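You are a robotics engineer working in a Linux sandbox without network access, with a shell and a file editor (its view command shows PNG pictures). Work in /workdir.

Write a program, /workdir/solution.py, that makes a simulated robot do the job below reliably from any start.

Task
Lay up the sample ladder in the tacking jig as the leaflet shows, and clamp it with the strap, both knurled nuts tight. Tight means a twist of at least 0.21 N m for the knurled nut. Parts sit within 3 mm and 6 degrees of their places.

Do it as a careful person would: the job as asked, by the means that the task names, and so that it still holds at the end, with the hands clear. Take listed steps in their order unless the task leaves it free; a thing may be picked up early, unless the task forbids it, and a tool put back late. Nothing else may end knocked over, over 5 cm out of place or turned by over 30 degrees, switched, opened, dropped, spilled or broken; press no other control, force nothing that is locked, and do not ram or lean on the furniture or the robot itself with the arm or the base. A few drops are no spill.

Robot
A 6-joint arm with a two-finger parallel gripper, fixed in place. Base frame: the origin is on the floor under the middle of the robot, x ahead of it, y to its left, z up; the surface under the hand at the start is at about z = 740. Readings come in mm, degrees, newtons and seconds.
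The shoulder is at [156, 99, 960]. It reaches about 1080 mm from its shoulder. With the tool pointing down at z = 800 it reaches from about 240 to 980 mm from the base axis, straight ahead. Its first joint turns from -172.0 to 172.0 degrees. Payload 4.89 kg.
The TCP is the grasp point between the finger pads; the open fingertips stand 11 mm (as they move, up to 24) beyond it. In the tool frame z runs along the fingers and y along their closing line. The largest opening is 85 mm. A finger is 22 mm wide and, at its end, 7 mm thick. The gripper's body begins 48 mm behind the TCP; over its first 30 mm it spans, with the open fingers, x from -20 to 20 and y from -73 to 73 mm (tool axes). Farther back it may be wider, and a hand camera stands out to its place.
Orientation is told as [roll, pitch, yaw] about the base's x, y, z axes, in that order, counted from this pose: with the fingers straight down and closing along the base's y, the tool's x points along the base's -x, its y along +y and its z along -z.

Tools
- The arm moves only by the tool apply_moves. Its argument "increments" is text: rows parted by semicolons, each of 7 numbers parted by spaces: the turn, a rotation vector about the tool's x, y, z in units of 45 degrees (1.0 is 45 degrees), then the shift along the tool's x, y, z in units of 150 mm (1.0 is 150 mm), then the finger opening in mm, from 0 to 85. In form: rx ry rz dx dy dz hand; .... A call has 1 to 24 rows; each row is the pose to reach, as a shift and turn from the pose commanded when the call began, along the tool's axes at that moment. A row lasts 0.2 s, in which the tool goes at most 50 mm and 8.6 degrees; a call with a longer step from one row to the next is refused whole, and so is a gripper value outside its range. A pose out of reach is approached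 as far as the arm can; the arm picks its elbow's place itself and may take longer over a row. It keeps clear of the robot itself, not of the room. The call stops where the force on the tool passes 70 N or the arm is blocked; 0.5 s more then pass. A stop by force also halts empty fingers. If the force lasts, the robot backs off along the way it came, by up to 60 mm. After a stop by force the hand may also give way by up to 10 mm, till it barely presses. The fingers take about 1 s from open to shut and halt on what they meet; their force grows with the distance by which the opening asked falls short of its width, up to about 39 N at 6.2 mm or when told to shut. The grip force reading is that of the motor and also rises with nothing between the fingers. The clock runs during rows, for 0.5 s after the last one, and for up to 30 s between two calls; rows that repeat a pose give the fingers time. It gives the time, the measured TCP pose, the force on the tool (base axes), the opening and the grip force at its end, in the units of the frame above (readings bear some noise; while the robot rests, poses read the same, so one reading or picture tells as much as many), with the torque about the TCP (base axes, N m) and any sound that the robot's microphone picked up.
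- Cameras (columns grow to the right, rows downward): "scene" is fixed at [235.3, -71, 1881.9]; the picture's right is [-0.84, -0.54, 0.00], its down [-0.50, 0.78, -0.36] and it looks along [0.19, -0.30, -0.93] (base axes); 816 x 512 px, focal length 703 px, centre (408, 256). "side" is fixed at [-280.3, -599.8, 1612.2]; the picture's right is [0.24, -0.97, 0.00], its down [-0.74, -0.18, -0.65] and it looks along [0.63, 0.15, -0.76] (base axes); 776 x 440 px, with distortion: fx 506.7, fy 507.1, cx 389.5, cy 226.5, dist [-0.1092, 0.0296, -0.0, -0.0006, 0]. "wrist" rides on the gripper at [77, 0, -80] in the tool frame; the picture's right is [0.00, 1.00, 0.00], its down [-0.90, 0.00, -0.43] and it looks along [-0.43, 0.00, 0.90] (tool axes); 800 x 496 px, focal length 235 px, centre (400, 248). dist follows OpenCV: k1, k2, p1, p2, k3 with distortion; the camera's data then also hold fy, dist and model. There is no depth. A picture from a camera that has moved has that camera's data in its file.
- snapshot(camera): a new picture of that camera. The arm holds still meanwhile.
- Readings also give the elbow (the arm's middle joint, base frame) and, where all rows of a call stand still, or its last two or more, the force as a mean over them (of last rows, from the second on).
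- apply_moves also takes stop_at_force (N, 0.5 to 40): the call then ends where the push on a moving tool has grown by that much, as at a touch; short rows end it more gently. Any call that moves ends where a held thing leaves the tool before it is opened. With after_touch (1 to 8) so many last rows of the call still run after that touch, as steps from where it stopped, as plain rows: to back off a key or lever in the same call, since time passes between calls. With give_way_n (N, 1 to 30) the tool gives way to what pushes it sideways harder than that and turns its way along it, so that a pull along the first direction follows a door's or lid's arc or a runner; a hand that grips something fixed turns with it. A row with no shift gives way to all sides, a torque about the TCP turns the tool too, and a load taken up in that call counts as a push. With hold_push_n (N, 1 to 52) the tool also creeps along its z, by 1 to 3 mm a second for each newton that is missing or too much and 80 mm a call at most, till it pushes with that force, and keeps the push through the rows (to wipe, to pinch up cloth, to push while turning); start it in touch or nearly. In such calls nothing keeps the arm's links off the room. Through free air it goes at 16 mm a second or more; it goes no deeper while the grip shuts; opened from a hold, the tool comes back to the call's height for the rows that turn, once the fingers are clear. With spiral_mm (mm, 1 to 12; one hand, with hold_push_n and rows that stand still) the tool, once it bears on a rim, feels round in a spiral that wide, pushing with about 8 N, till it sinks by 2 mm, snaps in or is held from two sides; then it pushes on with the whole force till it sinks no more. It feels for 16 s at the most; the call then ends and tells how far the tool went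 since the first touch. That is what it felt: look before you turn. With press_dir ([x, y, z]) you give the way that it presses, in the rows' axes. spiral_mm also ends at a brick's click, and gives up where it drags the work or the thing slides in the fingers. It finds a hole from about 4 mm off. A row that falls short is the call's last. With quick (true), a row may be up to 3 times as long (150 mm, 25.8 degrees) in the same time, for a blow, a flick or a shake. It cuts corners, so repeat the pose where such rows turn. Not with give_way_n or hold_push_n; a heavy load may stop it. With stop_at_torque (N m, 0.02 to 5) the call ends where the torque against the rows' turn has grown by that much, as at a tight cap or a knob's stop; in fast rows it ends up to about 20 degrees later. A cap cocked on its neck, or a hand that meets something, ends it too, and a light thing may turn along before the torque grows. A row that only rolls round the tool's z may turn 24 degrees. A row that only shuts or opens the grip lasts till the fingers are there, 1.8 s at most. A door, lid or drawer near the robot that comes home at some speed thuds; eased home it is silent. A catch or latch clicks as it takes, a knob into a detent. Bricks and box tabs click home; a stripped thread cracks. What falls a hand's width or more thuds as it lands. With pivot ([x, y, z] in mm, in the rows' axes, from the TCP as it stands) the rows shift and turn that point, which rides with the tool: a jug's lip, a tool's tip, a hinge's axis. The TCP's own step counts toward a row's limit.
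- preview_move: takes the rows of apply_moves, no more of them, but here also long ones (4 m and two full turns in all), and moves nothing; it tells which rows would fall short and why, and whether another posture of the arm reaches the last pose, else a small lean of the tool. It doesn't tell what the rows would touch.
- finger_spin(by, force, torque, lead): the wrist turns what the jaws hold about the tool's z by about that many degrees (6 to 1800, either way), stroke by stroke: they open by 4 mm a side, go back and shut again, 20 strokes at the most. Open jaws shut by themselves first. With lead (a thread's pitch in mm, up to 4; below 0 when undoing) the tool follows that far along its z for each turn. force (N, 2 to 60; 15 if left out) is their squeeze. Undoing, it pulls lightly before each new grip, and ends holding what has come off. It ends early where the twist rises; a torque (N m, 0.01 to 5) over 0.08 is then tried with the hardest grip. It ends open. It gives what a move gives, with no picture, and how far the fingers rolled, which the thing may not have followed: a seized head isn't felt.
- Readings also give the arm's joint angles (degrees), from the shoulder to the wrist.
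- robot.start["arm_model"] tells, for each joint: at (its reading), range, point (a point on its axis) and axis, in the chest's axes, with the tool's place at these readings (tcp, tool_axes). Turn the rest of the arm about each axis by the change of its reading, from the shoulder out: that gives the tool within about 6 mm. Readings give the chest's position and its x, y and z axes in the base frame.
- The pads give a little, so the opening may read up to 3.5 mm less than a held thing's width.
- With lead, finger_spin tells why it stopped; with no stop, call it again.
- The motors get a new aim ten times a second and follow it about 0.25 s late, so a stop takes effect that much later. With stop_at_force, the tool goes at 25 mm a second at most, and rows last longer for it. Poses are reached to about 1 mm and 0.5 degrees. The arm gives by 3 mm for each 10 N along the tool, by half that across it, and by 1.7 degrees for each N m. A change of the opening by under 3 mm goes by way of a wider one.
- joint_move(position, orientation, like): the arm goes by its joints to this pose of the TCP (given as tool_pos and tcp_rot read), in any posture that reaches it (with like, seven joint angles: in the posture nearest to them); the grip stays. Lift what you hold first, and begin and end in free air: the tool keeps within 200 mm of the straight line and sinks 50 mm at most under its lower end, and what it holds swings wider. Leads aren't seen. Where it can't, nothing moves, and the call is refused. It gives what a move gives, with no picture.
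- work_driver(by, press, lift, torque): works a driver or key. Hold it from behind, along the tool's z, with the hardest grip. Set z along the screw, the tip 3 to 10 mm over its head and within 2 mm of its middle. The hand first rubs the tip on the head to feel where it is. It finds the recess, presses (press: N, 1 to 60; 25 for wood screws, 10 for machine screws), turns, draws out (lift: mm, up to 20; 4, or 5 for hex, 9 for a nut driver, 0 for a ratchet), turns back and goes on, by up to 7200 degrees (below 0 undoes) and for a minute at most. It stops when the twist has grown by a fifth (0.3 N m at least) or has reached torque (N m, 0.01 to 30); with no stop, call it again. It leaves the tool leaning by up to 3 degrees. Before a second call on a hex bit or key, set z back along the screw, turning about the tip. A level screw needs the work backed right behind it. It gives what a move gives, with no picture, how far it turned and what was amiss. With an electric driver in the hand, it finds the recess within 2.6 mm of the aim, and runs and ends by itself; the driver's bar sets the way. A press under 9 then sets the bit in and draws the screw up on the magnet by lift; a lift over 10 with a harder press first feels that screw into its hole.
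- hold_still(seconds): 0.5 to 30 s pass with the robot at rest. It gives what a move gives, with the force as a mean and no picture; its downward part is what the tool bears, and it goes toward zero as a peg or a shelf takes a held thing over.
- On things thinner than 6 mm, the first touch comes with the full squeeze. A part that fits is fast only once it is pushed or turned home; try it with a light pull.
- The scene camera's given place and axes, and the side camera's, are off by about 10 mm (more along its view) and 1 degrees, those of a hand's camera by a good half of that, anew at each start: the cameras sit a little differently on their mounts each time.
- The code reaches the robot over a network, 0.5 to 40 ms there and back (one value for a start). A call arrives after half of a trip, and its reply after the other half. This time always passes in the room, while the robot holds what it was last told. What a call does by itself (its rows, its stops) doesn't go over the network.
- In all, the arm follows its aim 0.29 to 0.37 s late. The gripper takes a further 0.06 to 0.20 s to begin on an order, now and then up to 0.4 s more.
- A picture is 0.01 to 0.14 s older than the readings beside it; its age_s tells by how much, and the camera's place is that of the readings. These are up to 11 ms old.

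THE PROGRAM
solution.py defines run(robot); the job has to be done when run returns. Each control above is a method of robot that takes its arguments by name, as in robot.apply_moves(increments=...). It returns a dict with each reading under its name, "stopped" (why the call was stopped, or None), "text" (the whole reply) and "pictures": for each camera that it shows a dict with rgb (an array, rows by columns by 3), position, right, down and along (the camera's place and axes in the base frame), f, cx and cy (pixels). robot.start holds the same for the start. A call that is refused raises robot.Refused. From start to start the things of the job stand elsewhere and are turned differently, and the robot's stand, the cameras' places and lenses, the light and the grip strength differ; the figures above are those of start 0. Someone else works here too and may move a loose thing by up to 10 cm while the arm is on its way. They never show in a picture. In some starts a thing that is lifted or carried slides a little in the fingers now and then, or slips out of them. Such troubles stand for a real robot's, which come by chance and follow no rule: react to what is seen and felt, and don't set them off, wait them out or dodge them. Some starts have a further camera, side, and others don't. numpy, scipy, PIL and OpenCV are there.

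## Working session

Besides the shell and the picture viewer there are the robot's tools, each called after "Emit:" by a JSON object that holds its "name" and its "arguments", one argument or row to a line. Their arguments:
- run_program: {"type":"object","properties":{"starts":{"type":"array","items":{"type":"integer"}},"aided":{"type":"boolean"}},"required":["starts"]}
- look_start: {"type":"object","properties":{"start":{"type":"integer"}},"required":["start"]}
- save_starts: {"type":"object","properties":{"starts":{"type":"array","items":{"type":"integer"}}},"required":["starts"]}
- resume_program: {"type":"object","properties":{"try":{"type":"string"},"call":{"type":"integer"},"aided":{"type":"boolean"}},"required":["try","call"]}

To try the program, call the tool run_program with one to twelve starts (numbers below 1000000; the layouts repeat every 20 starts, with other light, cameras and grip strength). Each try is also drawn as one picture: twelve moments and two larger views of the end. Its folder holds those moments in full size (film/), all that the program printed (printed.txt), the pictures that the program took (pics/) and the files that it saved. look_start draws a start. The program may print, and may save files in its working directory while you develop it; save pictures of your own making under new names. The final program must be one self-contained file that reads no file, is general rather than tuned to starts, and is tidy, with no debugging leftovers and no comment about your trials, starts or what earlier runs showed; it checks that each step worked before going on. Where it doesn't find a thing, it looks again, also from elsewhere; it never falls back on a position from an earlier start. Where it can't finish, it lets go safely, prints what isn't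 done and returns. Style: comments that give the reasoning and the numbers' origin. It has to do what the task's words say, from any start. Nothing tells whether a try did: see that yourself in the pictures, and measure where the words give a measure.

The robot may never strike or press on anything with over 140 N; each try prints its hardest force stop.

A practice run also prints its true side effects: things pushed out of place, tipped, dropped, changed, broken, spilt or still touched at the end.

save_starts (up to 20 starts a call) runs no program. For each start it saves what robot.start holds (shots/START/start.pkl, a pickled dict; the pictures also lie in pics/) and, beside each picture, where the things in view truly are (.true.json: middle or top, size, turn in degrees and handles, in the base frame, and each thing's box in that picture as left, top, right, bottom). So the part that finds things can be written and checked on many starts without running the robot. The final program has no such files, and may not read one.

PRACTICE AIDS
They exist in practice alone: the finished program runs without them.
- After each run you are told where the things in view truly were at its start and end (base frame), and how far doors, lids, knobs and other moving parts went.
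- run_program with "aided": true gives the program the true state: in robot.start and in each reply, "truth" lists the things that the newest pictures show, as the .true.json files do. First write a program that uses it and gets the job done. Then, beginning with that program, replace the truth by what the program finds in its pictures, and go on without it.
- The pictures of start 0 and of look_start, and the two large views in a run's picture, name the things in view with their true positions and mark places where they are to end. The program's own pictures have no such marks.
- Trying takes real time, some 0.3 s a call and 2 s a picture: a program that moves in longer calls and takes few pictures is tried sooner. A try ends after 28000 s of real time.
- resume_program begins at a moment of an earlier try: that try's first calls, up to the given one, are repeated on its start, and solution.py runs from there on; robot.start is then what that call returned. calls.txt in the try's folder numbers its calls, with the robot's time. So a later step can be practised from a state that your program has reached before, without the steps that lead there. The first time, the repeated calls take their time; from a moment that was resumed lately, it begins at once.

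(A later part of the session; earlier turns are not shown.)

```bash
cd /workdir && ls && wc -l src/* && cat src/a_base.py src/b_model.py
```

```text
__pycache__
ba.py
cal003.pkl
dev.py
e1.py
e2.py
e3.py
e4.py
e5.py
lib0.py
lib1.py
mk.sh
mont.py
off.py
pics
runs
shots
solution.py
src
start0
t1.py
t10.py
t11.py
t12.py
t13.py
t14.py
t15.py
t16.py
t17.py
t2.py
t3.py
t4.py
t5.py
t6.py
t7.py
t8.py
t9.py
tri0.py
truthlist.py
  111 src/a_base.py
  206 src/b_model.py
  173 src/c_arm.py
  199 src/d_view.py
   35 src/dev_wrap.py
  236 src/e_see.py
  196 src/f_plan.py
  418 src/g_job.py
 1574 total
import collections
import functools
import itertools

import cv2
import numpy as np
from scipy import ndimage
from scipy.optimize import least_squares
from scipy.sparse.csgraph import dijkstra
from scipy.spatial import ConvexHull
from scipy.spatial.transform import Rotation

X, Y, Z = np.eye(3)


class Setback(Exception):
    """A step did not work out; the part in hand is looked at afresh."""


class GiveUp(Exception):
    """The job cannot be finished."""


# ------------------------------------------------------------------ geometry

def unit(v):
    v = np.asarray(v, float)
    return v / np.maximum(np.linalg.norm(v, axis=-1, keepdims=True), 1e-9)


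def length(v):
    return np.linalg.norm(v, axis=-1)


def turn(vector):
    """Rotation matrix of a rotation vector in degrees."""
    return cv2.Rodrigues(np.radians(np.asarray(vector, float)))[0]


def turn_vector(R):
    return Rotation.from_matrix(R).as_rotvec(degrees=True)


def angle(a, b):
    return np.degrees(np.arccos(np.clip(unit(a) @ unit(b), -1, 1)))


def heading(v):
    return np.degrees(np.arctan2(v[1], v[0]))


def wrap(degrees):
    return (degrees + 180) % 360 - 180


class Pose:
    """A rigid motion: axes R (columns) and origin p."""

    def __init__(self, p=(0, 0, 0), R=np.eye(3)):
        self.p, self.R = np.array(p, float), np.array(R, float)

    def __mul__(self, other):
        return Pose(self(other.p), self.R @ other.R)

    def __call__(self, points):
        return np.asarray(points, float) @ self.R.T + self.p

    def local(self, points):
        return (np.asarray(points, float) - self.p) @ self.R

    def inverse(self):
        return Pose(-self.p @ self.R, self.R.T)

    def shifted(self, by):
        return Pose(self.p + by, self.R)

    def at_height(self, z):
        return Pose([*self.p[:2], z], self.R)

    def varied(self, six):
        """Shifted and turned by six numbers (mm, degrees) in its own axes."""
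        return self * Pose(six[:3], turn(six[3:]))


def flat(x, y, z, yaw=0):
    return Pose([x, y, z], turn(Z * yaw))


def axes_from(z, y):
    """Axes with the given z, and with y as near to the given one as can be."""
    z = unit(z)
    x = unit(np.cross(y, z))
    return np.column_stack([x, np.cross(z, x), z])


DOWN = np.diag([-1.0, 1, -1])


def hand(x, y, z, yaw, lean=0):
    """Tool pose, fingers down, the camera facing yaw; lean swings the fingers that way."""
    return Pose([x, y, z], turn(Z * yaw) @ turn(-Y * lean) @ DOWN)



def lean_of(tool):
    """The rotation vector by which a tool's fingers are swung from straight down."""
    return unit(np.cross(-Z, tool.R[:, 2])) * angle(-Z, tool.R[:, 2])


def yaw_of(tool):
    return heading(turn(-lean_of(tool)) @ -tool.R[:, 0])


def circle(radius, z, count=16):
    around = np.arange(count) * 2 * np.pi / count
    return np.column_stack([radius * np.cos(around), radius * np.sin(around), np.full(count, z)])


def drum(radius, low, high, count=16):
    return np.vstack([circle(radius, low, count), circle(radius, high, count)])


def corners(xs, ys, zs):
    return np.array(list(itertools.product(xs, ys, zs)), float)


def skin(pieces, pitch):
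    """Points about pitch mm apart all over the pieces' edges and faces."""
    found = []
    for piece in pieces:
        for triangle in piece[ConvexHull(piece, qhull_options="QJ").simplices]:
            n = int(length(triangle - np.roll(triangle, 1, 0)).max() / pitch) + 1
            shares = np.array([(i, j, n - i - j) for i in range(n + 1) for j in range(n + 1 - i)]) / n
            found.append(shares @ triangle)
    points = np.vstack(pieces + found)
    return points[np.unique(np.round(points / pitch), axis=0, return_index=True)[1]]


# ------------------------------------------------- the workplace and its parts
#
# All sizes are in mm and were measured in calibrated pictures. Solids are lists
# of convex pieces, each given by its corners. The work frame lies on the bench
# top under the middle of the jig's plate, x to the right and y away from the
# robot; where that is, and where the loose parts are, is found anew each time.

def on_arc(radius, degrees, z):
    """A frame on the ladder's arc, whose centre lies 986 mm in front of the jig's."""
    return flat(0, -986, z, -degrees) * Pose([0, radius, 0])


SHORT_ANGLES, LONG_ANGLES = (-6.25, -3.75, -1.25, 1.25, 3.75, 6.25), (-8.75, 8.75)
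BUSHES = [on_arc(r, side * a, 23.5).p for side in (-1, 1) for r, a in ((950, 10.88), (1050, 10.82))]
SCREWS = corners((-212, 212), (-97, 97), [15])
STUDS = corners((-195, 195), [0], [0])
STUD_TOP = 67
RINGS = [(p, (5, 9)) for p in BUSHES] + [(p, (2, 5)) for p in SCREWS]

BENCH_X, BENCH_Y = (-597, 597), (-212, 485)
PLATE = corners((-222, 222), (-107, 107), (0, 12))
RACK = corners((295, 405), (-172, 76), (0, 6))
WOOD = ([RACK, corners((256, 444), (96, 185), (0, 8))]
        + [corners((x - 5, x + 5), (-172, 76), (0, 24)) for x in (300, 400)]  # the rack's combs
        + [corners((-429, -261), (y - 11, y + 11), (0, 18)) for y in (-65, 145)])  # battens
FITTINGS = ([p + drum(9, -11.5, 0) for p in BUSHES] + [p + drum(5, -3, 0) for p in SCREWS]
            + [p + piece for p in STUDS for piece in (drum(8, 12, 40), drum(4, 40, STUD_TOP))]
            + [on_arc(r, a, 0)(corners((-5, 5), (-13, 13), (12, 36)))  # saddles
               for r in (950, 1050) for a in (-7.5, -2.5, 2.5, 7.5)]
            + [on_arc(1000 + side * out, a, 0)(corners((-8.5, 8.5), (-6.5, 6.5), (12, 46)))  # pockets
               for out, angles in ((73.5, SHORT_ANGLES), (88.5, LONG_ANGLES))
               for a in angles for side in (-1, 1)]
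            + [drum(9, 8, 19) + [x, 164, 0] for x in (278, 326, 374, 422)]  # the board's sockets
            + [drum(4, 8, 23) + [x, 116, 0] for x in (278, 326)])  # and its pegs
LETTERING = corners((-75, 75), (-103, -89), [12])
WALL = [corners((-900, 900), (500, 800), (0, 1500)),
        corners((640, 900), (300, 500), (0, 1500))]  # a fire extinguisher hangs there

ALONG_X = Pose(R=turn(Y * 90))  # lays a drum along x


class Kind:
    """A sort of part. Its longest way is x, and its origin lies in its middle.

    body: the pieces that show its colour; extra: further pieces.
    core, halo: points inside it, and points just beside it, for the search.
    axis: it is gripped across this way, as a round thing of the given width.
    """

    def __init__(self, name, colour, axis, width, body, core, halo, flips, extra=(), bend=0, is_round=True):
        self.name, self.colour, self.axis, self.width = name, colour, axis, width
        self.body, self.pieces = body, body + list(extra)
        self.core, self.halo = core, halo
        self.flips = [np.eye(3)] + [turn(180 * about) for about in flips]
        self.skin = skin(self.pieces, 4)
        self.half = np.vstack(body)[:, 0].max()
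        self.is_long = self.half > 50 and axis is X
        self.bend, self.is_round = bend, is_round
        self.spins = is_round and not bend  # it looks the same however it is turned about its axis

    def spine(self, along):
        return spine(along, self.bend)


def spine(along, bend):
    """The frame at a place along a bar of the given curvature, which bulges toward +y."""
    return flat(along, -along ** 2 * bend / 2, 0, -np.degrees(along * bend))


def bar(name, colour, half, width, bend=0):
    rings = [spine(s, bend)(ALONG_X(circle(width / 2, 0))) for s in np.linspace(-half, half, int(half / 12) + 1)]
    core = np.array([spine(s, bend).p for s in np.linspace(3 - half, half - 3, 41)])
    halo = np.vstack([spine(side * (half + s), bend).p for side in (-1, 1) for s in range(3, 9)]
                     + [core[::2] + side * Y * (width / 2 + 4) for side in (-1, 1)])
    return Kind(name, colour, X, width, [np.vstack(pair) for pair in zip(rings, rings[1:])], core, halo, [Y],
                bend=bend)


def disc(name, colour, width, height, flips, extra=()):
    return Kind(name, colour, Z, width, [drum(width / 2, -height / 2, height / 2, 32)],
                drum(width / 2 - 3, -height / 4, height / 4, 12), circle(width / 2 + 4, 0), flips, extra)


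# A pin is a red body with a steel tip toward -x.
PIN = Kind("stop pin", "red", X, 16, [ALONG_X(drum(7.8, -17.8, 17.8, 24))], ALONG_X(drum(5, -15, 15, 8)),
           np.vstack([ALONG_X(drum(12, -9, 9, 8)), corners((-22, 22), (-3, 3), [0])]), [],
           extra=[ALONG_X(drum(5, -28.7, -18))])
THICK = bar("thick curved bar", "steel", 187.7, 14, 1 / 1042)
THIN = bar("thin curved bar", "steel", 169.9, 12, 1 / 942)
SHORT = bar("short cross bar", "steel", 75, 8)
LONG = bar("long end bar", "steel or yellow", 90, 8)
# The strap's sides mirror the bench, so only its upper face counts as its body.
STRAP = Kind("strap", "bright steel", X, 24,
             [corners((x, x + 30), (-12, 12), [5]) for x in range(-210, 210, 30)],
             corners(np.linspace(-206, 206, 21), (-8, 8), [0]),
             np.vstack([corners(np.linspace(-200, 200, 15), (-17, 17), [0]),
                        corners((-215, 215), (-8, -4, 0, 4, 8), [0])]), [Z], is_round=False,
             extra=[corners((x, x + 30), (-12, 12), (-5, 5)) for x in range(-210, 210, 30)])
WASHER = disc("washer", "dark steel", 23, 4, [X])
NUT = disc("knurled nut", "yellow", 28, 11.5, [], extra=[drum(9, -10, -5)])  # it stands on a collar
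LEAFLET = Kind("leaflet", "paper", Z, 0,
               [np.array([(x, y, z) for x in (-217, 217) for y, z in ((0, 0), (185, 0), (145, 272))])],
               corners(np.linspace(-210, 210, 15), (6, 20, 50), [0]),
               np.vstack([corners(np.linspace(-210, 210, 15), (-6, -20), [0]),
                          corners((-240, -225, 225, 240), (4, 10, 16), [0])]), [])
LEAFLET_STEPS = [corners((-219, 219), (y - 1, 188), (0, (y + 3) * 272 / 145)) for y in range(0, 145, 3)]

# The places in the leaflet's order. Within a step they go from left to right, so
# that the cross bars, which come from the right, don't pass over laid ones.
PLACES = ([(PIN, Pose(p + 18 * Z, turn(-Y * 90))) for p in BUSHES]
          + [(THICK, on_arc(1050, 0, 31)), (THIN, on_arc(950, 0, 32))]
          + [(kind, on_arc(1000, a, 42) * flat(0, 0, 0, 90))
             for kind, angles in ((SHORT, SHORT_ANGLES), (LONG, LONG_ANGLES)) for a in angles]
          + [(STRAP, flat(0, 0, 51))]
          + [(kind, Pose(p + z * Z)) for kind, z in ((WASHER, 58), (NUT, 70)) for p in STUDS])


class Part:
    def __init__(self, kind, pose):
        self.kind, self.pose, self.failures = kind, pose, 0

    @property
    def pieces(self):
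        return [self.pose(piece) for piece in self.kind.pieces]

    def offset(self, pose):
        """How far, at most, the part's points are from where they would be at that pose."""
        kind = self.kind
        marks = np.outer([-1, 1], Z) * kind.half if kind.axis is Z else kind.core * [1, kind in (THICK, THIN), 0]
        return min(length(self.pose(marks @ flip.T) - pose(marks)).max() for flip in kind.flips)

    def overlaps(self, other):
        apart = length(self.pose(self.kind.core)[:, None] - other.pose(other.kind.core)).min(1)
        return np.mean(apart < 0.45 * (self.kind.width + other.kind.width)) > 0.4


def fingertip(opening):
    """How far the fingertips stand beyond the TCP: they swing on 57.5 mm links (11 to 24 mm)."""
    return np.sqrt(57.5 ** 2 - (opening / 2 - 5.6) ** 2) - 33.2


def hand_pieces(opening):
    """Convex pieces of the fingers and the palm, in the tool frame."""
    h, t = opening / 2, fingertip(opening)
    ky, kz = (np.interp(opening, [0, 40, 85], knuckle) for knuckle in ([55.5, 61.5, 62], [-64, -75, -88]))
    sections = [(11, [(h, t), (h + 7, t), (h + 8, t - 19), (h, t - 37.5), (h + 8, t - 37.5)]),
                (7.5, [(h + 7, t - 17), (h + 13, t - 24), (h + 14, t - 40), (h + 7, t - 40)]),
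                (13.5, [(h + 8, t - 37), (h + 29, t - 45), (h + 32, t - 52), (h + 8, t - 52)]),
                (19.5, [(h + 2, t - 40), (h + 12, t - 39), (h + 14, t - 46), (20, -78), (7, -78)]),
                (11, [(h + 19, t - 50), (h + 32, t - 50), (ky + 7, kz + 4), (ky - 7, kz - 7)])]
    pieces = [np.array([(x, side * y, z) for x in (-half, half) for y, z in section])
              for half, section in sections for side in (-1, 1)]
    return pieces + [np.vstack([corners((-30, 30), (-22, 22), [-57]), drum(40, -66, -90, 8)])]


class Relief:
    """The height of what stands on the bench, on a grid of 1 mm."""

    CORNER, SHAPE = np.array([-800, -400]), (1000, 1600)

    def __init__(self, pieces, ground=None):
        heights = ground.maps[0].copy() if ground else np.zeros(self.SHAPE, np.float32)
        for piece in pieces:
            at = np.clip(piece[:, :2] - self.CORNER, 0, self.SHAPE[::-1])
            (left, top), (right, bottom) = at.min(0).astype(int), at.max(0).astype(int) + 2
            window = heights[top:bottom, left:right]
            if window.size:
                outline = cv2.convexHull(np.round((at - [left, top]) * 8).astype(np.int32))
                top_face = cv2.fillConvexPoly(np.zeros_like(window), outline, piece[:, 2].max(), shift=3)
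                np.maximum(window, top_face, out=window)
        self.maps = {0: heights}

    def gaps(self, points, margin=0):
        """How high the points are over everything within margin mm sideways of them."""
        if margin not in self.maps:
            shape = cv2.MORPH_ELLIPSE if margin < 8 else cv2.MORPH_RECT
            self.maps[margin] = cv2.dilate(self.maps[0], cv2.getStructuringElement(shape, (2 * margin + 1,) * 2))
        col, row = (np.clip(points[..., i] - self.CORNER[i] + 0.5, 0, self.SHAPE[1 - i] - 1) for i in (0, 1))
        return points[..., 2] - self.maps[margin][row.astype(int), col.astype(int)]
```

```bash
cd /workdir && cat src/c_arm.py src/d_view.py
```

```text
# ----------------------------------------------------------------------- arm

class Arm:
    """Moves in the work frame and keeps track of the commanded pose."""

    ROLL_LIMIT = 170  # the last joint turns 175 degrees either way

    def __init__(self, robot):
        self.robot, self.reply = robot, robot.start
        self.base = Pose()  # the robot's base, seen from the work frame
        self.opening = min(85, self.width)
        model = robot.start["arm_model"]
        point, axis = np.array(model["point"]), np.array(model["axis"])
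        self.column = point[0] + robot.start["chest position"]
        self.links = [length(np.cross(point[b] - point[a], axis[1])) for a, b in ((1, 3), (3, 4))]
        self.side_step = (point[6] - point[0]) @ axis[1]
        self.wrist_step = abs((point[6] - point[5]) @ axis[5])
        self.tool_length = (model["tcp"] - point[5]) @ axis[6]
        self.forget_aim()

    @property
    def in_base(self):
        R = Rotation.from_euler("xyz", self.reply["tcp_rot"], degrees=True).as_matrix()
        return Pose(self.reply["tool_pos"], R @ DOWN)

    @property
    def pose(self):
        return self.base * self.in_base

    @property
    def width(self):
        return self.reply["grip_width"]

    def reframe(self, base):
        self.aim = base * self.base.inverse() * self.aim
        self.base = base

    def posture(self, pose):
        """The arm at this tool pose: (spare reach in mm, first joint, last joint, wrist points)."""
        tool = self.base.inverse() * pose
        z = tool.R[:, 2]
        wrist = tool.p - self.tool_length * z - self.column
        swing = heading(wrist) - np.degrees(np.arcsin(min(1, self.side_step / length(wrist[:2]))))
        side = turn(Z * swing) @ Y
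        link = unit(np.cross(z, side))
        forearm_end = wrist - self.wrist_step * link - self.side_step * side
        span = length(forearm_end)
        # Under 170 mm of span the hand comes close to the upper arm, and with the
        # tool within 25 degrees of the shoulder's axis the wrist is near a singularity.
        spare = min(sum(self.links) - span, span - 170, 65 - abs(angle(z, side) - 90))
        roll = np.degrees(np.arctan2(np.cross(tool.R[:, 0], link) @ z, -tool.R[:, 0] @ link))
        joints = self.column + [wrist, wrist - self.wrist_step * link, forearm_end]
        return spare, swing, roll, self.base(joints)

    def reaches(self, pose):
        spare, _, roll, _ = self.posture(pose)
        return spare > 8 and abs(roll) < self.ROLL_LIMIT

    def within_reach(self, pose):
        """The pose, drawn level toward the middle of the arm's range as far as needed."""
        out = (pose.p - self.base(self.column)) * [1, 1, 0]
        step = unit(out) * (-10 if length(out) > 600 else 10)
        for _ in range(60):
            if self.posture(pose)[0] > 5:
                break
            pose = pose.shifted(step)
        return pose

    # Rows count from the commanded pose, which is not told, and the arm settles
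    # some 0.4 mm and 0.2 degrees off it. A Kalman filter estimates it, so that
    # moves aim at their goal instead of chasing that scatter.
    SCATTER = np.diag([0.4] * 3 + [0.2] * 3) ** 2

    def forget_aim(self):
        self.aim, self.doubt = self.pose, self.SCATTER * 4

    def update_aim(self, aim):
        lever = np.eye(6)
        lever[:3, 3:] = np.radians(np.cross(np.eye(3), aim.p - self.aim.p)).T
        doubt = lever @ self.doubt @ lever.T + self.SCATTER * 0.05
        now = self.pose
        error = np.r_[now.p - aim.p, turn_vector(now.R @ aim.R.T)]
        weight = np.linalg.inv(doubt + self.SCATTER)
        if error @ weight @ error > 60:
            return self.forget_aim()
        step = doubt @ weight @ error
        self.aim = Pose(aim.p + step[:3], turn(step[3:]) @ aim.R)
        self.doubt = doubt - doubt @ weight @ doubt

    def send(self, poses, **options):
        """One call with a row for each pose. Returns why it stopped, or None."""
        rows = []
        for pose in poses:
            step = self.aim.inverse() * pose
            row = [*turn_vector(step.R) / 45, *step.p / 150, self.opening]
            rows.append(" ".join(f"{number:.6f}" for number in row))
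        self.reply = self.robot.apply_moves(increments=";".join(rows), **options)
        stopped = self.reply["stopped"]
        if stopped and "row's line" in stopped and angle(self.aim.R[:, 0], poses[-1].R[:, 0]) < 1:
            way = unit(poses[-1].p - self.aim.p)
            self.aim = poses[-1].shifted(way * (way @ (self.pose.p - poses[-1].p)))
        elif stopped or "hold_push_n" in options or "give_way_n" in options:
            self.forget_aim()
        else:
            self.update_aim(poses[-1])
        return stopped

    def line(self, start, goal, step, turn_step, distance=0):
        """Poses along a straight line; the turn goes the way that the last joint allows."""
        (_, swing0, roll0, _), (_, swing1, roll1, _) = self.posture(start), self.posture(goal)
        leans, yaw0, yaw1 = (lean_of(start), lean_of(goal)), yaw_of(start), yaw_of(goal)
        allowed = (swing1 - swing0) - (roll1 - roll0)
        spin = allowed + wrap(yaw1 - yaw0 - allowed)
        count = max(length(goal.p - start.p) / step, distance / step,
                    (abs(spin) + length(leans[1] - leans[0])) / turn_step, 1)
        return [Pose(start.p + t * (goal.p - start.p),
                     turn(leans[0] + t * (leans[1] - leans[0])) @ turn(Z * (yaw0 + t * spin)) @ DOWN)
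                for t in np.linspace(0, 1, int(np.ceil(count)) + 1)[1:]]

    def move(self, *goals, step=45, turn_step=8, **options):
        """Goes through the goals, step mm a row. Returns why it stopped, or None."""
        poses = [self.aim]
        for goal in goals:
            poses += self.line(poses[-1], goal, step, turn_step)
        for first in range(1, len(poses), 20):  # 20 rows stay under half a turn
            lead_in = self.line(self.aim, poses[first], 48, 8.4)[-4:]
            stopped = self.send(lead_in + poses[first + 1:first + 20], **options)
            if stopped:
                return stopped
            if length(self.pose.p - poses[first:first + 20][-1].p) > 15:
                return "fell short"
        return None

    def go(self, *goals, **options):
        """A move through free air, which has to arrive."""
        stopped = self.move(*goals, **options)
        if stopped:
            raise Setback(stopped)

    def settle(self, goal, **options):
        """Goes to the goal and corrects what a long way has left over."""
        self.go(goal, **options)
        for _ in range(3):
            if length(self.aim.p - goal.p) < 0.4 and length(turn_vector(self.aim.R @ goal.R.T)) < 0.2:
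                break
            self.go(goal)

    def touch(self, goal, force, step=3):
        """Moves slowly toward the goal; true if something was met on the way."""
        stopped = self.move(goal, step=step, stop_at_force=force)
        if stopped and "force" not in stopped:
            raise Setback(stopped)
        return bool(stopped)

    def press_down(self, force, spiral=None):
        """Pushes straight down, feeling round for a hole if a spiral's width is given."""
        options = {"spiral_mm": spiral} if spiral else {}
        way = [float(c) for c in -Z @ self.aim.R]
        self.send([self.aim] * (3 if spiral else 8), hold_push_n=force, press_dir=way, **options)

    def fingers(self, opening):
        self.opening = float(np.clip(opening, 0, 85))
        aim, doubt = self.aim, self.doubt
        if not self.send([aim]):
            self.aim, self.doubt = aim, doubt  # what the fingers touch may deflect the arm

    def spin(self, **options):
        self.reply = self.robot.finger_spin(**options)
        self.opening = min(85, self.width)
        self.forget_aim()
        return self.reply


# ------------------------------------------------------------------ pictures

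# The hand camera's nominal mount in the tool frame, from the robot's data sheet.
MOUNT = Pose([77, 0, -80], turn(-Y * 25.5) @ turn(Z * 90))


def sample(image, pixels, outside=0.0):
    """The image's values at these pixel places, interpolated."""
    at = np.asarray(pixels, np.float32).reshape(-1, 2)
    padded = np.resize(at, (len(at) // 1024 + 1, 1024, 2))
    values = cv2.remap(image, padded, None, cv2.INTER_LINEAR, borderValue=(outside,) * 3)
    return values.reshape(-1, *image.shape[2:])[:len(at)].reshape(pixels.shape[:-1] + image.shape[2:])


def lattice(x_range, y_range, z, pitch):
    """Points of a level grid; rows run along y and columns along x."""
    x, y = np.meshgrid(*(np.arange(a, b + pitch / 2, pitch) for a, b in (x_range, y_range)))
    return np.stack([x, y, np.full_like(x, z, float)], -1)


def peak_offset(before, at, after):
    """Where the parabola through three samples peaks, from the middle one."""
    return np.clip(0.5 * (before - after) / np.minimum(before - 2 * at + after, -1e-9), -1, 1)


def ramp(values, low, high):
    return np.clip((values - low) / (high - low), 0, 1)


class View:
    """A picture and the place of its camera in the work frame."""

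    def __init__(self, picture, arm=None):
        self.rgb = np.asarray(picture["rgb"], np.uint8)
        self.size = self.rgb.shape[:2]
        self.focal = picture["f"]
        self.centre = np.array([picture["cx"], picture["cy"]]) - 0.5
        R = Rotation.from_matrix(np.transpose([picture[k] for k in ("right", "down", "along")]))
        self.camera = Pose(picture["position"], R.as_matrix())
        self.bench_tint, self.colours = (0, 0), {}
        if arm:
            # The picture's axes have more digits than the tool's angles.
            self.tool_in_base = Pose(arm.in_base.p, self.camera.R @ MOUNT.R.T)
            self.opening = arm.width

    def place(self, base, mount):
        self.tool = base * self.tool_in_base
        self.camera = self.tool * mount
        return self

    def project(self, points):
        seen = self.camera.local(points)
        return seen[..., :2] / np.maximum(seen[..., 2:], 1) * self.focal + self.centre

    def rays(self, pixels):
        slope = (np.asarray(pixels, float) - self.centre) / self.focal
        return unit(slope @ self.camera.R[:, :2].T + self.camera.R[:, 2])

    def on_level(self, pixels, z):
        ray = self.rays(pixels)
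        return self.camera.p + ray * (z - self.camera.p[2]) / np.minimum(ray[..., 2:], -1e-3)

    def outline(self, points):
        """Outline of the points' convex hull, cut off 10 mm before the lens; in 1/8 pixels."""
        depth = self.camera.local(points)[:, 2] - 10
        ahead = depth > 0
        if not ahead.any():
            return None
        if not ahead.all():
            share = (depth[ahead, None] / (depth[ahead, None] - depth[~ahead]))[..., None]
            cuts = points[ahead, None] * (1 - share) + points[~ahead] * share
            points = np.vstack([points[ahead], cuts.reshape(-1, 3)])
        return cv2.convexHull(np.round(self.project(points) * 8).astype(np.int32))

    def paint(self, image, hulls, value, grow=0):
        for points in hulls:
            outline = self.outline(points)
            if outline is not None:
                cv2.fillConvexPoly(image, outline, value, shift=3)
                if grow:
                    cv2.polylines(image, [outline], True, value, 2 * grow, shift=3)
        return image

    def covered_by(self, hulls, grow=0):
        return self.paint(np.zeros(self.size, np.uint8), hulls, 1, grow) > 0

    def behind_hand(self, grow):
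        return self.covered_by([self.tool(piece) for piece in hand_pieces(self.opening)], grow)

    def tint(self):
        """log(red / green) and log(green / blue), which shadows leave as they are."""
        red, green, blue = cv2.split(np.log(cv2.GaussianBlur(np.float32(self.rgb), (0, 0), 0.7) + 4))
        return red - green - self.bench_tint[0], green - blue - self.bench_tint[1]

    def shows(self, colour):
        """How much each pixel looks like the colour, from 0 to 1.

        Against the bench's tint, steel reads about (-0.05, -0.2), rust up to (0.25, 0),
        the plate (-0.35, -0.2), wood (0.15, 0.13), paper (-0.02, -0.1), brass and
        yellow paint (0.2, 0.7) and red paint (1.0, -0.2).
        """
        if not self.colours:
            warm, gold = self.tint()
            light = self.rgb[..., 1] / np.float32(np.percentile(self.rgb[:300:4, ::4, 1], 70) + 1)
            red = ramp(warm - np.maximum(gold, 0) / 2, 0.35, 0.6)
            yellow = ramp(gold, 0.25, 0.45) * (1 - red)
            steel = np.minimum(ramp(warm - gold, 0.04, 0.13), ramp(warm, -0.18, -0.1)) * (1 - red)
            wood = self.covered_by(WOOD, 2)
            steel[wood] = np.minimum(steel[wood], ramp(gold[wood], -0.04, -0.14))
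            maps = {"red": red, "yellow": yellow, "steel": steel,
                    "steel or yellow": np.maximum(steel, yellow),
                    "bright steel": steel * ramp(light, 0.5, 0.75),
                    "dark steel": steel * ramp(light, 0.85, 0.6),
                    "paper": ramp(gold, -0.03, -0.08)}
            self.colours = {name: np.uint8(255 * image) for name, image in maps.items()}
        return self.colours[colour] / np.float32(255)


# ------------------------------------------------------------ finding the jig

def teal_patch(view, z):
    """Middle, sides and yaw of the largest teal patch, as if it lay at height z."""
    red, green, blue = cv2.split(np.log(cv2.GaussianBlur(view.rgb, (0, 0), 1.2) + np.float32(4)))
    teal = (green - red > 0.16) & (blue - red > 0.1) & (blue - green < 0.16) & (green > 3)
    teal = cv2.morphologyEx(teal.astype(np.uint8), cv2.MORPH_CLOSE, np.ones((5, 5)))
    outlines = cv2.findContours(teal, cv2.RETR_EXTERNAL, cv2.CHAIN_APPROX_NONE)[0]
    outlines = [view.on_level(o[:, 0], z)[:, :2].astype(np.float32) for o in outlines if len(o) > 80]
    outlines = [o for o in outlines if length(o.mean(0)) < 1200 and np.ptp(o, axis=0).max() < 700]
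    if not outlines:
        return None
    middle, sides, yaw = cv2.minAreaRect(max(outlines, key=cv2.contourArea))
    return np.array(middle), sorted(sides), yaw + 90 * (sides[0] < sides[1])


def find_ring(view, centre, radii, search):
    """Pixel of a bright level ring's middle within search mm of centre, or None."""
    pitch, half = 0.25 if search < 6 else 0.5, radii[1] + 2
    radius = length(lattice((-half, half), (-half, half), 0, pitch))
    pattern = cv2.GaussianBlur(np.float32((radius > radii[0]) & (radius < radii[1])), (0, 0), 0.5 / pitch)
    window = (-half - search, half + search)
    # Steel stands out from the teal plate best in the red channel.
    patch = sample(np.float32(view.rgb[..., 0]), view.project(centre + lattice(window, window, 0, pitch)))
    match = cv2.matchTemplate(patch, pattern, cv2.TM_CCOEFF_NORMED)
    row, col = np.unravel_index(match.argmax(), match.shape)
    if match[row, col] < 0.62 or min(row, col) < 1 or max(row, col) > len(match) - 2:
        return None
    at = [col + peak_offset(*match[row, col - 1:col + 2]), row + peak_offset(*match[row - 1:row + 2, col])]
    return view.project(centre + [*(np.array(at) * pitch - search), 0])


def sight_rings(views, search):
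    sightings = []
    for view in views:
        hidden = np.float32(view.behind_hand(22))
        for centre, radii in RINGS:
            if sample(hidden, view.project(centre + circle(radii[1] + 2, 0, 4)), 1).max() == 0:
                pixel = find_ring(view, centre, radii, search)
                if pixel is not None:
                    sightings.append((view, centre, pixel))
    return sightings


def calibrate(views, base, mount, searches):
    """Fits the jig's place and the camera's mount to the rings seen.

    Returns both, and the number of sightings that agree within 0.7 pixels.
    """
    good = 0
    for search in searches:
        sightings = sight_rings([view.place(base, mount) for view in views], search)
        if len(sightings) < 3:
            return base, mount, 0

        def misfit(x):
            frames = flat(*x[:4]) * base, mount.varied(x[4:])
            errors = [view.place(*frames).project(centre) - pixel for view, centre, pixel in sightings]
            off = MOUNT.inverse() * frames[1]  # said to be some 6 mm and 0.6 degrees
            return np.r_[np.ravel(errors), off.p / 30, turn_vector(off.R) / 3, x[2] / 100]

        fit = least_squares(misfit, np.zeros(10), loss="soft_l1", f_scale=0.3, x_scale="jac")
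        fit = least_squares(misfit, fit.x, loss="cauchy", f_scale=0.4, x_scale="jac")
        base, mount = flat(*fit.x[:4]) * base, mount.varied(fit.x[4:])
        good = int((length(fit.fun[:-7].reshape(-1, 2)) < 0.7).sum())
    for view in views:
        view.place(base, mount)
    return base, mount, good



def bench_tint(views):
    """The tint of the bare bench round the jig; it takes out the light's and the camera's cast."""
    lanes = corners(np.linspace(-220, 220, 23), (-190, -160, 150), [0])
    readings = []
    for view in views:
        pixels = view.project(lanes)
        free = sample(np.float32(view.behind_hand(8)), pixels, 1) == 0
        readings += list(sample(np.dstack(view.tint()), pixels)[free] + view.bench_tint)
    return tuple(map(float, np.median(readings, axis=0)))
```

```bash
cd /workdir && cat src/e_see.py
```

```text
# ---------------------------------------------------------- finding the parts

class Scene:
    """What stands on the bench besides the part that is being dealt with."""

    def __init__(self, ground, leaflet, parts):
        self.ground, self.leaflet, self.parts = ground, leaflet, parts
        self.relief = Relief([piece for part in parts for piece in part.pieces], ground)
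        self.masks = {}

    def including(self, part):
        return Scene(self.ground, self.leaflet, self.parts + [part])

    def drop(self, part):
        """How far the part is from resting on something."""
        return self.relief.gaps(part.pose(part.kind.skin), 2).min()

    def mask(self, view, kind):
        """1 where the picture can tell nothing about a part of this kind."""
        if (view, kind) not in self.masks:
            hidden = view.behind_hand(3) | view.covered_by(self.leaflet, 3)
            words = set(kind.colour.split())
            alike = [piece for part in self.parts for piece in part.pieces
                     if words & set(part.kind.colour.split()) and (kind, part.kind) != (WASHER, STRAP)]
            if not words & {"red", "yellow"}:  # the fittings, floor and wall are grey too
                alike += FITTINGS + [PLATE if kind is LEAFLET else LETTERING]
                hidden |= ~view.covered_by([corners(BENCH_X, BENCH_Y, [0]) * 0.99])
            self.masks[view, kind] = hidden | view.covered_by(alike, 1)
        return np.float32(self.masks[view, kind])


def silhouette(view, pieces):
    """Points on the outline of the pieces, 2.5 pixels apart, and its normals in the picture."""
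    points, normals = [np.zeros((0, 3))], [np.zeros((0, 2))]
    for piece in pieces:
        pixels = view.project(piece)
        if view.camera.local(piece)[:, 2].min() < 20 or (abs(pixels / view.centre - 1) > 1.1).any(1).all():
            continue
        order = cv2.convexHull(np.float32(pixels), returnPoints=False)[:, 0]
        order = np.r_[order, order[0]]
        sides = np.diff(pixels[order], axis=0)
        run = np.r_[0, np.cumsum(length(sides))]
        stops = np.arange(1, run[-1], 2.5)
        points.append(np.column_stack([np.interp(stops, run, c) for c in piece[order].T]))
        normals.append(unit(sides[np.searchsorted(run, stops) - 1]) @ [[0, -1], [1, 0]])
    return np.vstack(points), np.vstack(normals)


def visible_outline(view, part, scene):
    body = [part.pose(piece) for piece in part.kind.body]
    points, normals = silhouette(view, body)
    if not len(points):
        return points, normals
    pixels, mask = view.project(points), scene.mask(view, part.kind)
    sight = view.camera.p - points
    on_the_way = points[:, None] + unit(sight)[:, None] * np.arange(4, 80, 3)[:, None]
    keep = ((sample(np.float32(view.covered_by(body)), pixels + 2 * normals) < 0.5)
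            & (sample(mask, pixels + 2.5 * normals, 1) + sample(mask, pixels - normals, 1) == 0)
            & (scene.relief.gaps(on_the_way).min(1) > 0) & (length(sight) < 420))
    if part.kind.is_long and part.kind.is_round:  # a bar's underside mirrors the bench
        keep &= (view.rays(pixels + normals) - view.rays(pixels))[:, 2] * view.focal > -0.2
    return points[keep], normals[keep]


def find_edges(view, colour, pixels, normals, reach):
    """Along each normal: how far off the colour ends, and how clearly (0 to 1)."""
    offsets = np.arange(-reach - 3, reach + 3.1, 0.5)
    at = pixels[:, None] + offsets[:, None] * normals[:, None]
    drop = ndimage.correlate1d(sample(view.shows(colour), at), np.repeat([0.25, 0, -0.25], [4, 3, 4]))
    # The colour tells which edge is the part's; the steepest slope tells just where it is.
    # It is capped so that the flank of a highlight doesn't win.
    slope = ndimage.gaussian_filter1d(length(np.gradient(sample(np.float32(view.rgb), at), axis=1)), 1)
    strength = slope / (slope + 6) * np.clip(drop, 0, 0.85)
    rows, best = np.arange(len(at)), 6 + (strength / (1 + (offsets / reach) ** 2))[:, 6:-6].argmax(1)
    shift = peak_offset(*(strength[rows, best + i] for i in (-1, 0, 1)))
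    return offsets[best] + shift / 2, drop[rows, best]


def fit(part, views, scene, reaches=(6, 4, 2.5), freedom=np.eye(6) * 5):
    """Lays the part's outline on the edges in the pictures.

    The rows of freedom are the shifts and turns (mm, degrees) by which it may be off.
    Returns its pose, and the share of the outline that is borne out (None if none is in sight).
    """
    kind, total, pose = part.kind, np.zeros(len(freedom)), part.pose
    for reach in reaches:
        slopes, misses, clear, along = [], [], [], []
        for view in views:
            points, normals = visible_outline(view, Part(kind, pose), scene)
            if len(points):
                pixels = view.project(points)
                miss, drop = find_edges(view, kind.colour, pixels, normals, reach)
                by_shift = np.column_stack([((view.project(points + e) - pixels) * normals).sum(1)
                                            for e in (X, Y, Z)])
                slopes.append(np.c_[by_shift, np.radians(np.cross(points - pose.p, by_shift))] @ freedom.T)
                misses.append(miss), clear.append(drop > 0.3), along.append(pose.local(points)[:, 0])
        if sum(map(len, misses)) < 12:
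            return part.pose, None
        slopes, misses, clear, along = map(np.concatenate, (slopes, misses, clear, along))
        step = np.zeros(len(freedom))
        for scale in np.geomspace(reach, reach / 4, 5):
            weighted = slopes.T * clear / (1 + ((misses - slopes @ step) / scale) ** 2) ** 2
            step = np.linalg.solve(weighted @ slopes + np.eye(len(step)), weighted @ misses - total)
        total += step
        pose = Pose(part.pose.p + total @ freedom[:, :3], turn(total @ freedom[:, 3:]) @ part.pose.R)
    good = clear & (abs(misses - slopes @ step) < 1.5)
    # Bars are told apart by their length, so each end that is in sight has to agree too.
    ends = [clear[side * along > kind.half - 1.5] for side in (-1, 1)] if kind.is_long else []
    return pose, min([good.mean()] + [end.mean() + 0.25 for end in ends if len(end) >= 8])


class Volume:
    """For each spot over a patch of the bench: how many pictures see it, and in a kind's colour."""

    PITCH = np.array([2.0, 2, 4])

    def __init__(self, kind, views, scene, x_range, y_range, top):
        self.kind, self.relief, self.corner = kind, scene.relief, np.array([x_range[0], y_range[0], 0])
        columns, rows, levels = (([x_range[1], y_range[1], top] - self.corner) // self.PITCH + 1).astype(int)
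        self.votes = np.zeros((levels, rows, columns, 2), np.float32)
        for view in views:
            seeing = 1 - scene.mask(view, kind)
            seeing *= view.covered_by([view.camera.p * [1, 1, 0] + circle(1.6 * view.camera.p[2], 0)])
            image = np.dstack([seeing * view.shows(kind.colour), seeing])
            lens = np.c_[np.eye(3, 2) * view.focal, [*view.centre, 1]] @ view.camera.R.T
            for level, votes in enumerate(self.votes):
                origin = self.corner + level * self.PITCH * Z - view.camera.p
                plane = lens @ np.column_stack([self.PITCH * X, self.PITCH * Y, origin])
                ahead = plane[2, 0] * np.arange(columns) + plane[2, 1] * np.arange(rows)[:, None] > -plane[2, 2]
                warped = cv2.warpPerspective(image, plane, (columns, rows),
                                             flags=cv2.INTER_LINEAR | cv2.WARP_INVERSE_MAP)
                cv2.accumulate(warped, votes, np.uint8(ahead))

    def share(self, points):
        """The share of the sightings of these points (the last axis but one) that show the colour."""
        index = np.round((points - self.corner) / self.PITCH).astype(int)
        votes = self.votes.reshape(-1, 2)[np.ravel_multi_index(index.T[::-1], self.votes.shape[:3], "clip").T]
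        weight = np.minimum(votes[..., 1], 2) / 2  # it takes two pictures to tell a spot's height
        shares = votes[..., 0] / np.maximum(votes[..., 1], 2)
        return (weight * shares).mean(-1) / (0.85 * weight.mean(-1) + 0.15)

    def score(self, p, R):
        core, halo = (p[:, None] + points @ R.transpose(0, 2, 1) for points in (self.kind.core, self.kind.halo))
        # Parts neither sink into the bench nor float; a pin's core is 14 mm over its tip.
        astray = np.maximum(-core[..., 2].min(1), self.relief.gaps(core, 4).min(1) - 16)
        return self.share(core) - 0.7 * self.share(halo) - 0.03 * np.maximum(astray, 0)

    def climb(self, p, R, steps, random):
        """The poses, each improved by random steps in its own axes; the best first."""
        scores = self.score(p, R)
        for scale in np.geomspace(1, 0.15, 70):
            six = random.normal(size=(len(p), 6)) * (random.random((len(p), 6)) < 0.4) * steps * scale
            new_p = p + (R @ six[:, :3, None])[..., 0]
            new_R = R @ Rotation.from_rotvec(six[:, 3:], degrees=True).as_matrix()
            new_scores = self.score(new_p, new_R)
            better = new_scores > scores
            p[better], R[better], scores[better] = new_p[better], new_R[better], new_scores[better]
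        return [(scores[i], Pose(p[i], R[i])) for i in np.argsort(-scores)]

    def guesses(self, random):
        """Likely poses: the part is laid through random pairs of spots of its colour."""
        kind = self.kind
        coloured = self.votes[..., 0] > 0.7 * np.maximum(self.votes[..., 1], 2)
        spots = np.argwhere(coloured)[:, ::-1] * self.PITCH + self.corner
        if len(spots) < 8:
            return []
        a, b = spots[random.integers(len(spots), size=(2, 300000))]
        apart = length(a - b)
        fitting = (apart > 0.9 * kind.half) & (apart < 2 * kind.half)
        a, b, apart = a[fitting], b[fitting], apart[fitting]
        joined = self.share(a[:, None] + np.linspace(0.1, 0.9, 7)[:, None] * (b - a)[:, None]) > 0.5
        if not joined.any():
            return []
        pick = random.choice(np.flatnonzero(joined), 8000)
        way = unit(b - a)[pick]
        p = (a + b)[pick] / 2 + way * ((kind.half - apart[pick] / 2) * random.uniform(-1, 1, len(pick)))[:, None]
        up = Z + random.normal(size=p.shape) * random.choice([0.01, 1 if kind in (NUT, THICK, THIN) else 0.1], (len(p), 1))
        across = unit(np.cross(up, way))
        R = np.stack([way, across, np.cross(way, across)], -1)
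        p += across * -kind.core[:, 1].mean()
        # Only the best few of each neighbourhood go on, so that one part can't crowd out another.
        order = np.argsort(-self.score(p, R))
        cells = np.c_[p[order, :2] // 12, order % 3]
        order = order[np.sort(np.unique(cells, axis=0, return_index=True)[1])[:250]]
        sway = np.degrees(4 / kind.half)
        return self.climb(p[order], R[order], [3 + kind.half / 12, 3, 4, 15, sway, sway], random)


def point_pin(pose, views, scene):
    """The pin's pose with its steel tip at the right end."""
    def tip_seen(candidate):
        tip = candidate(corners((-26, -24, -22), (-2, 0, 2), (-2, 2)))
        sightings = []
        for view in views:
            pixels = view.project(tip)
            free = sample(scene.mask(view, SHORT) + cv2.dilate(view.shows("red"), np.ones((7, 7))), pixels, 1) < 0.3
            sightings += list(sample(view.shows("steel"), pixels)[free & (length(tip - view.camera.p) < 380)])
        return sum(sightings) / (len(sightings) + 10)

    ways = [pose, pose * flat(0, 0, 0, 180)]
    dbg('tip', [(round(float(tip_seen(w)), 2), round(float(w.R[2, 0]), 2)) for w in ways])
    return max(ways, key=lambda way: tip_seen(way) + 0.2 * way.R[2, 0] ** 3)  # under the body it hardly shows


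def search(kind, wanted, views, scene, x_range, y_range, random):
    """Up to the wanted number of parts of a kind, besides those that the scene holds."""
    found, tried = [], []
    for score, guess in Volume(kind, views, scene, x_range, y_range, 84).guesses(random):
        if len(found) == wanted or score < 0.35 or len(tried) > wanted + 8:
            break
        part = Part(kind, guess)
        if any(part.offset(other) < 7 for other in tried) or any(map(part.overlaps, found)):
            continue
        tried.append(guess)
        part.pose, agreement = fit(part, views, scene, (8, 6, 4, 2.5))
        dbg('  cand', kind.name, score, guess.p, part.pose.p, agreement)
        if (agreement or 0) > 0.55 and not any(map(part.overlaps, scene.parts)):
            if kind is PIN:
                part.pose = point_pin(part.pose, views, scene)
            if scene.drop(part) < 6:
                found.append(part)
                scene = scene.including(part)
    return found


def find_leaflet(views, scene, random):
    volume = Volume(LEAFLET, views, scene, BENCH_X, (100, BENCH_Y[1]), 0)
    p = random.uniform([-380, 130, 0], [380, 400, 0], (8000, 3))
    R = Rotation.from_euler("z", random.uniform(-45, 45, (len(p), 1)), degrees=True).as_matrix()
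    best = np.argsort(-volume.score(p, R))[:60]
    score, pose = volume.climb(p[best], R[best], [20, 8, 0, 0, 0, 3], random)[0]
    if score < 0.6:
        return None
    return Part(LEAFLET, fit(Part(LEAFLET, pose), views, scene, (8, 5, 3), np.eye(6)[[0, 1, 5]] * 5)[0])
```

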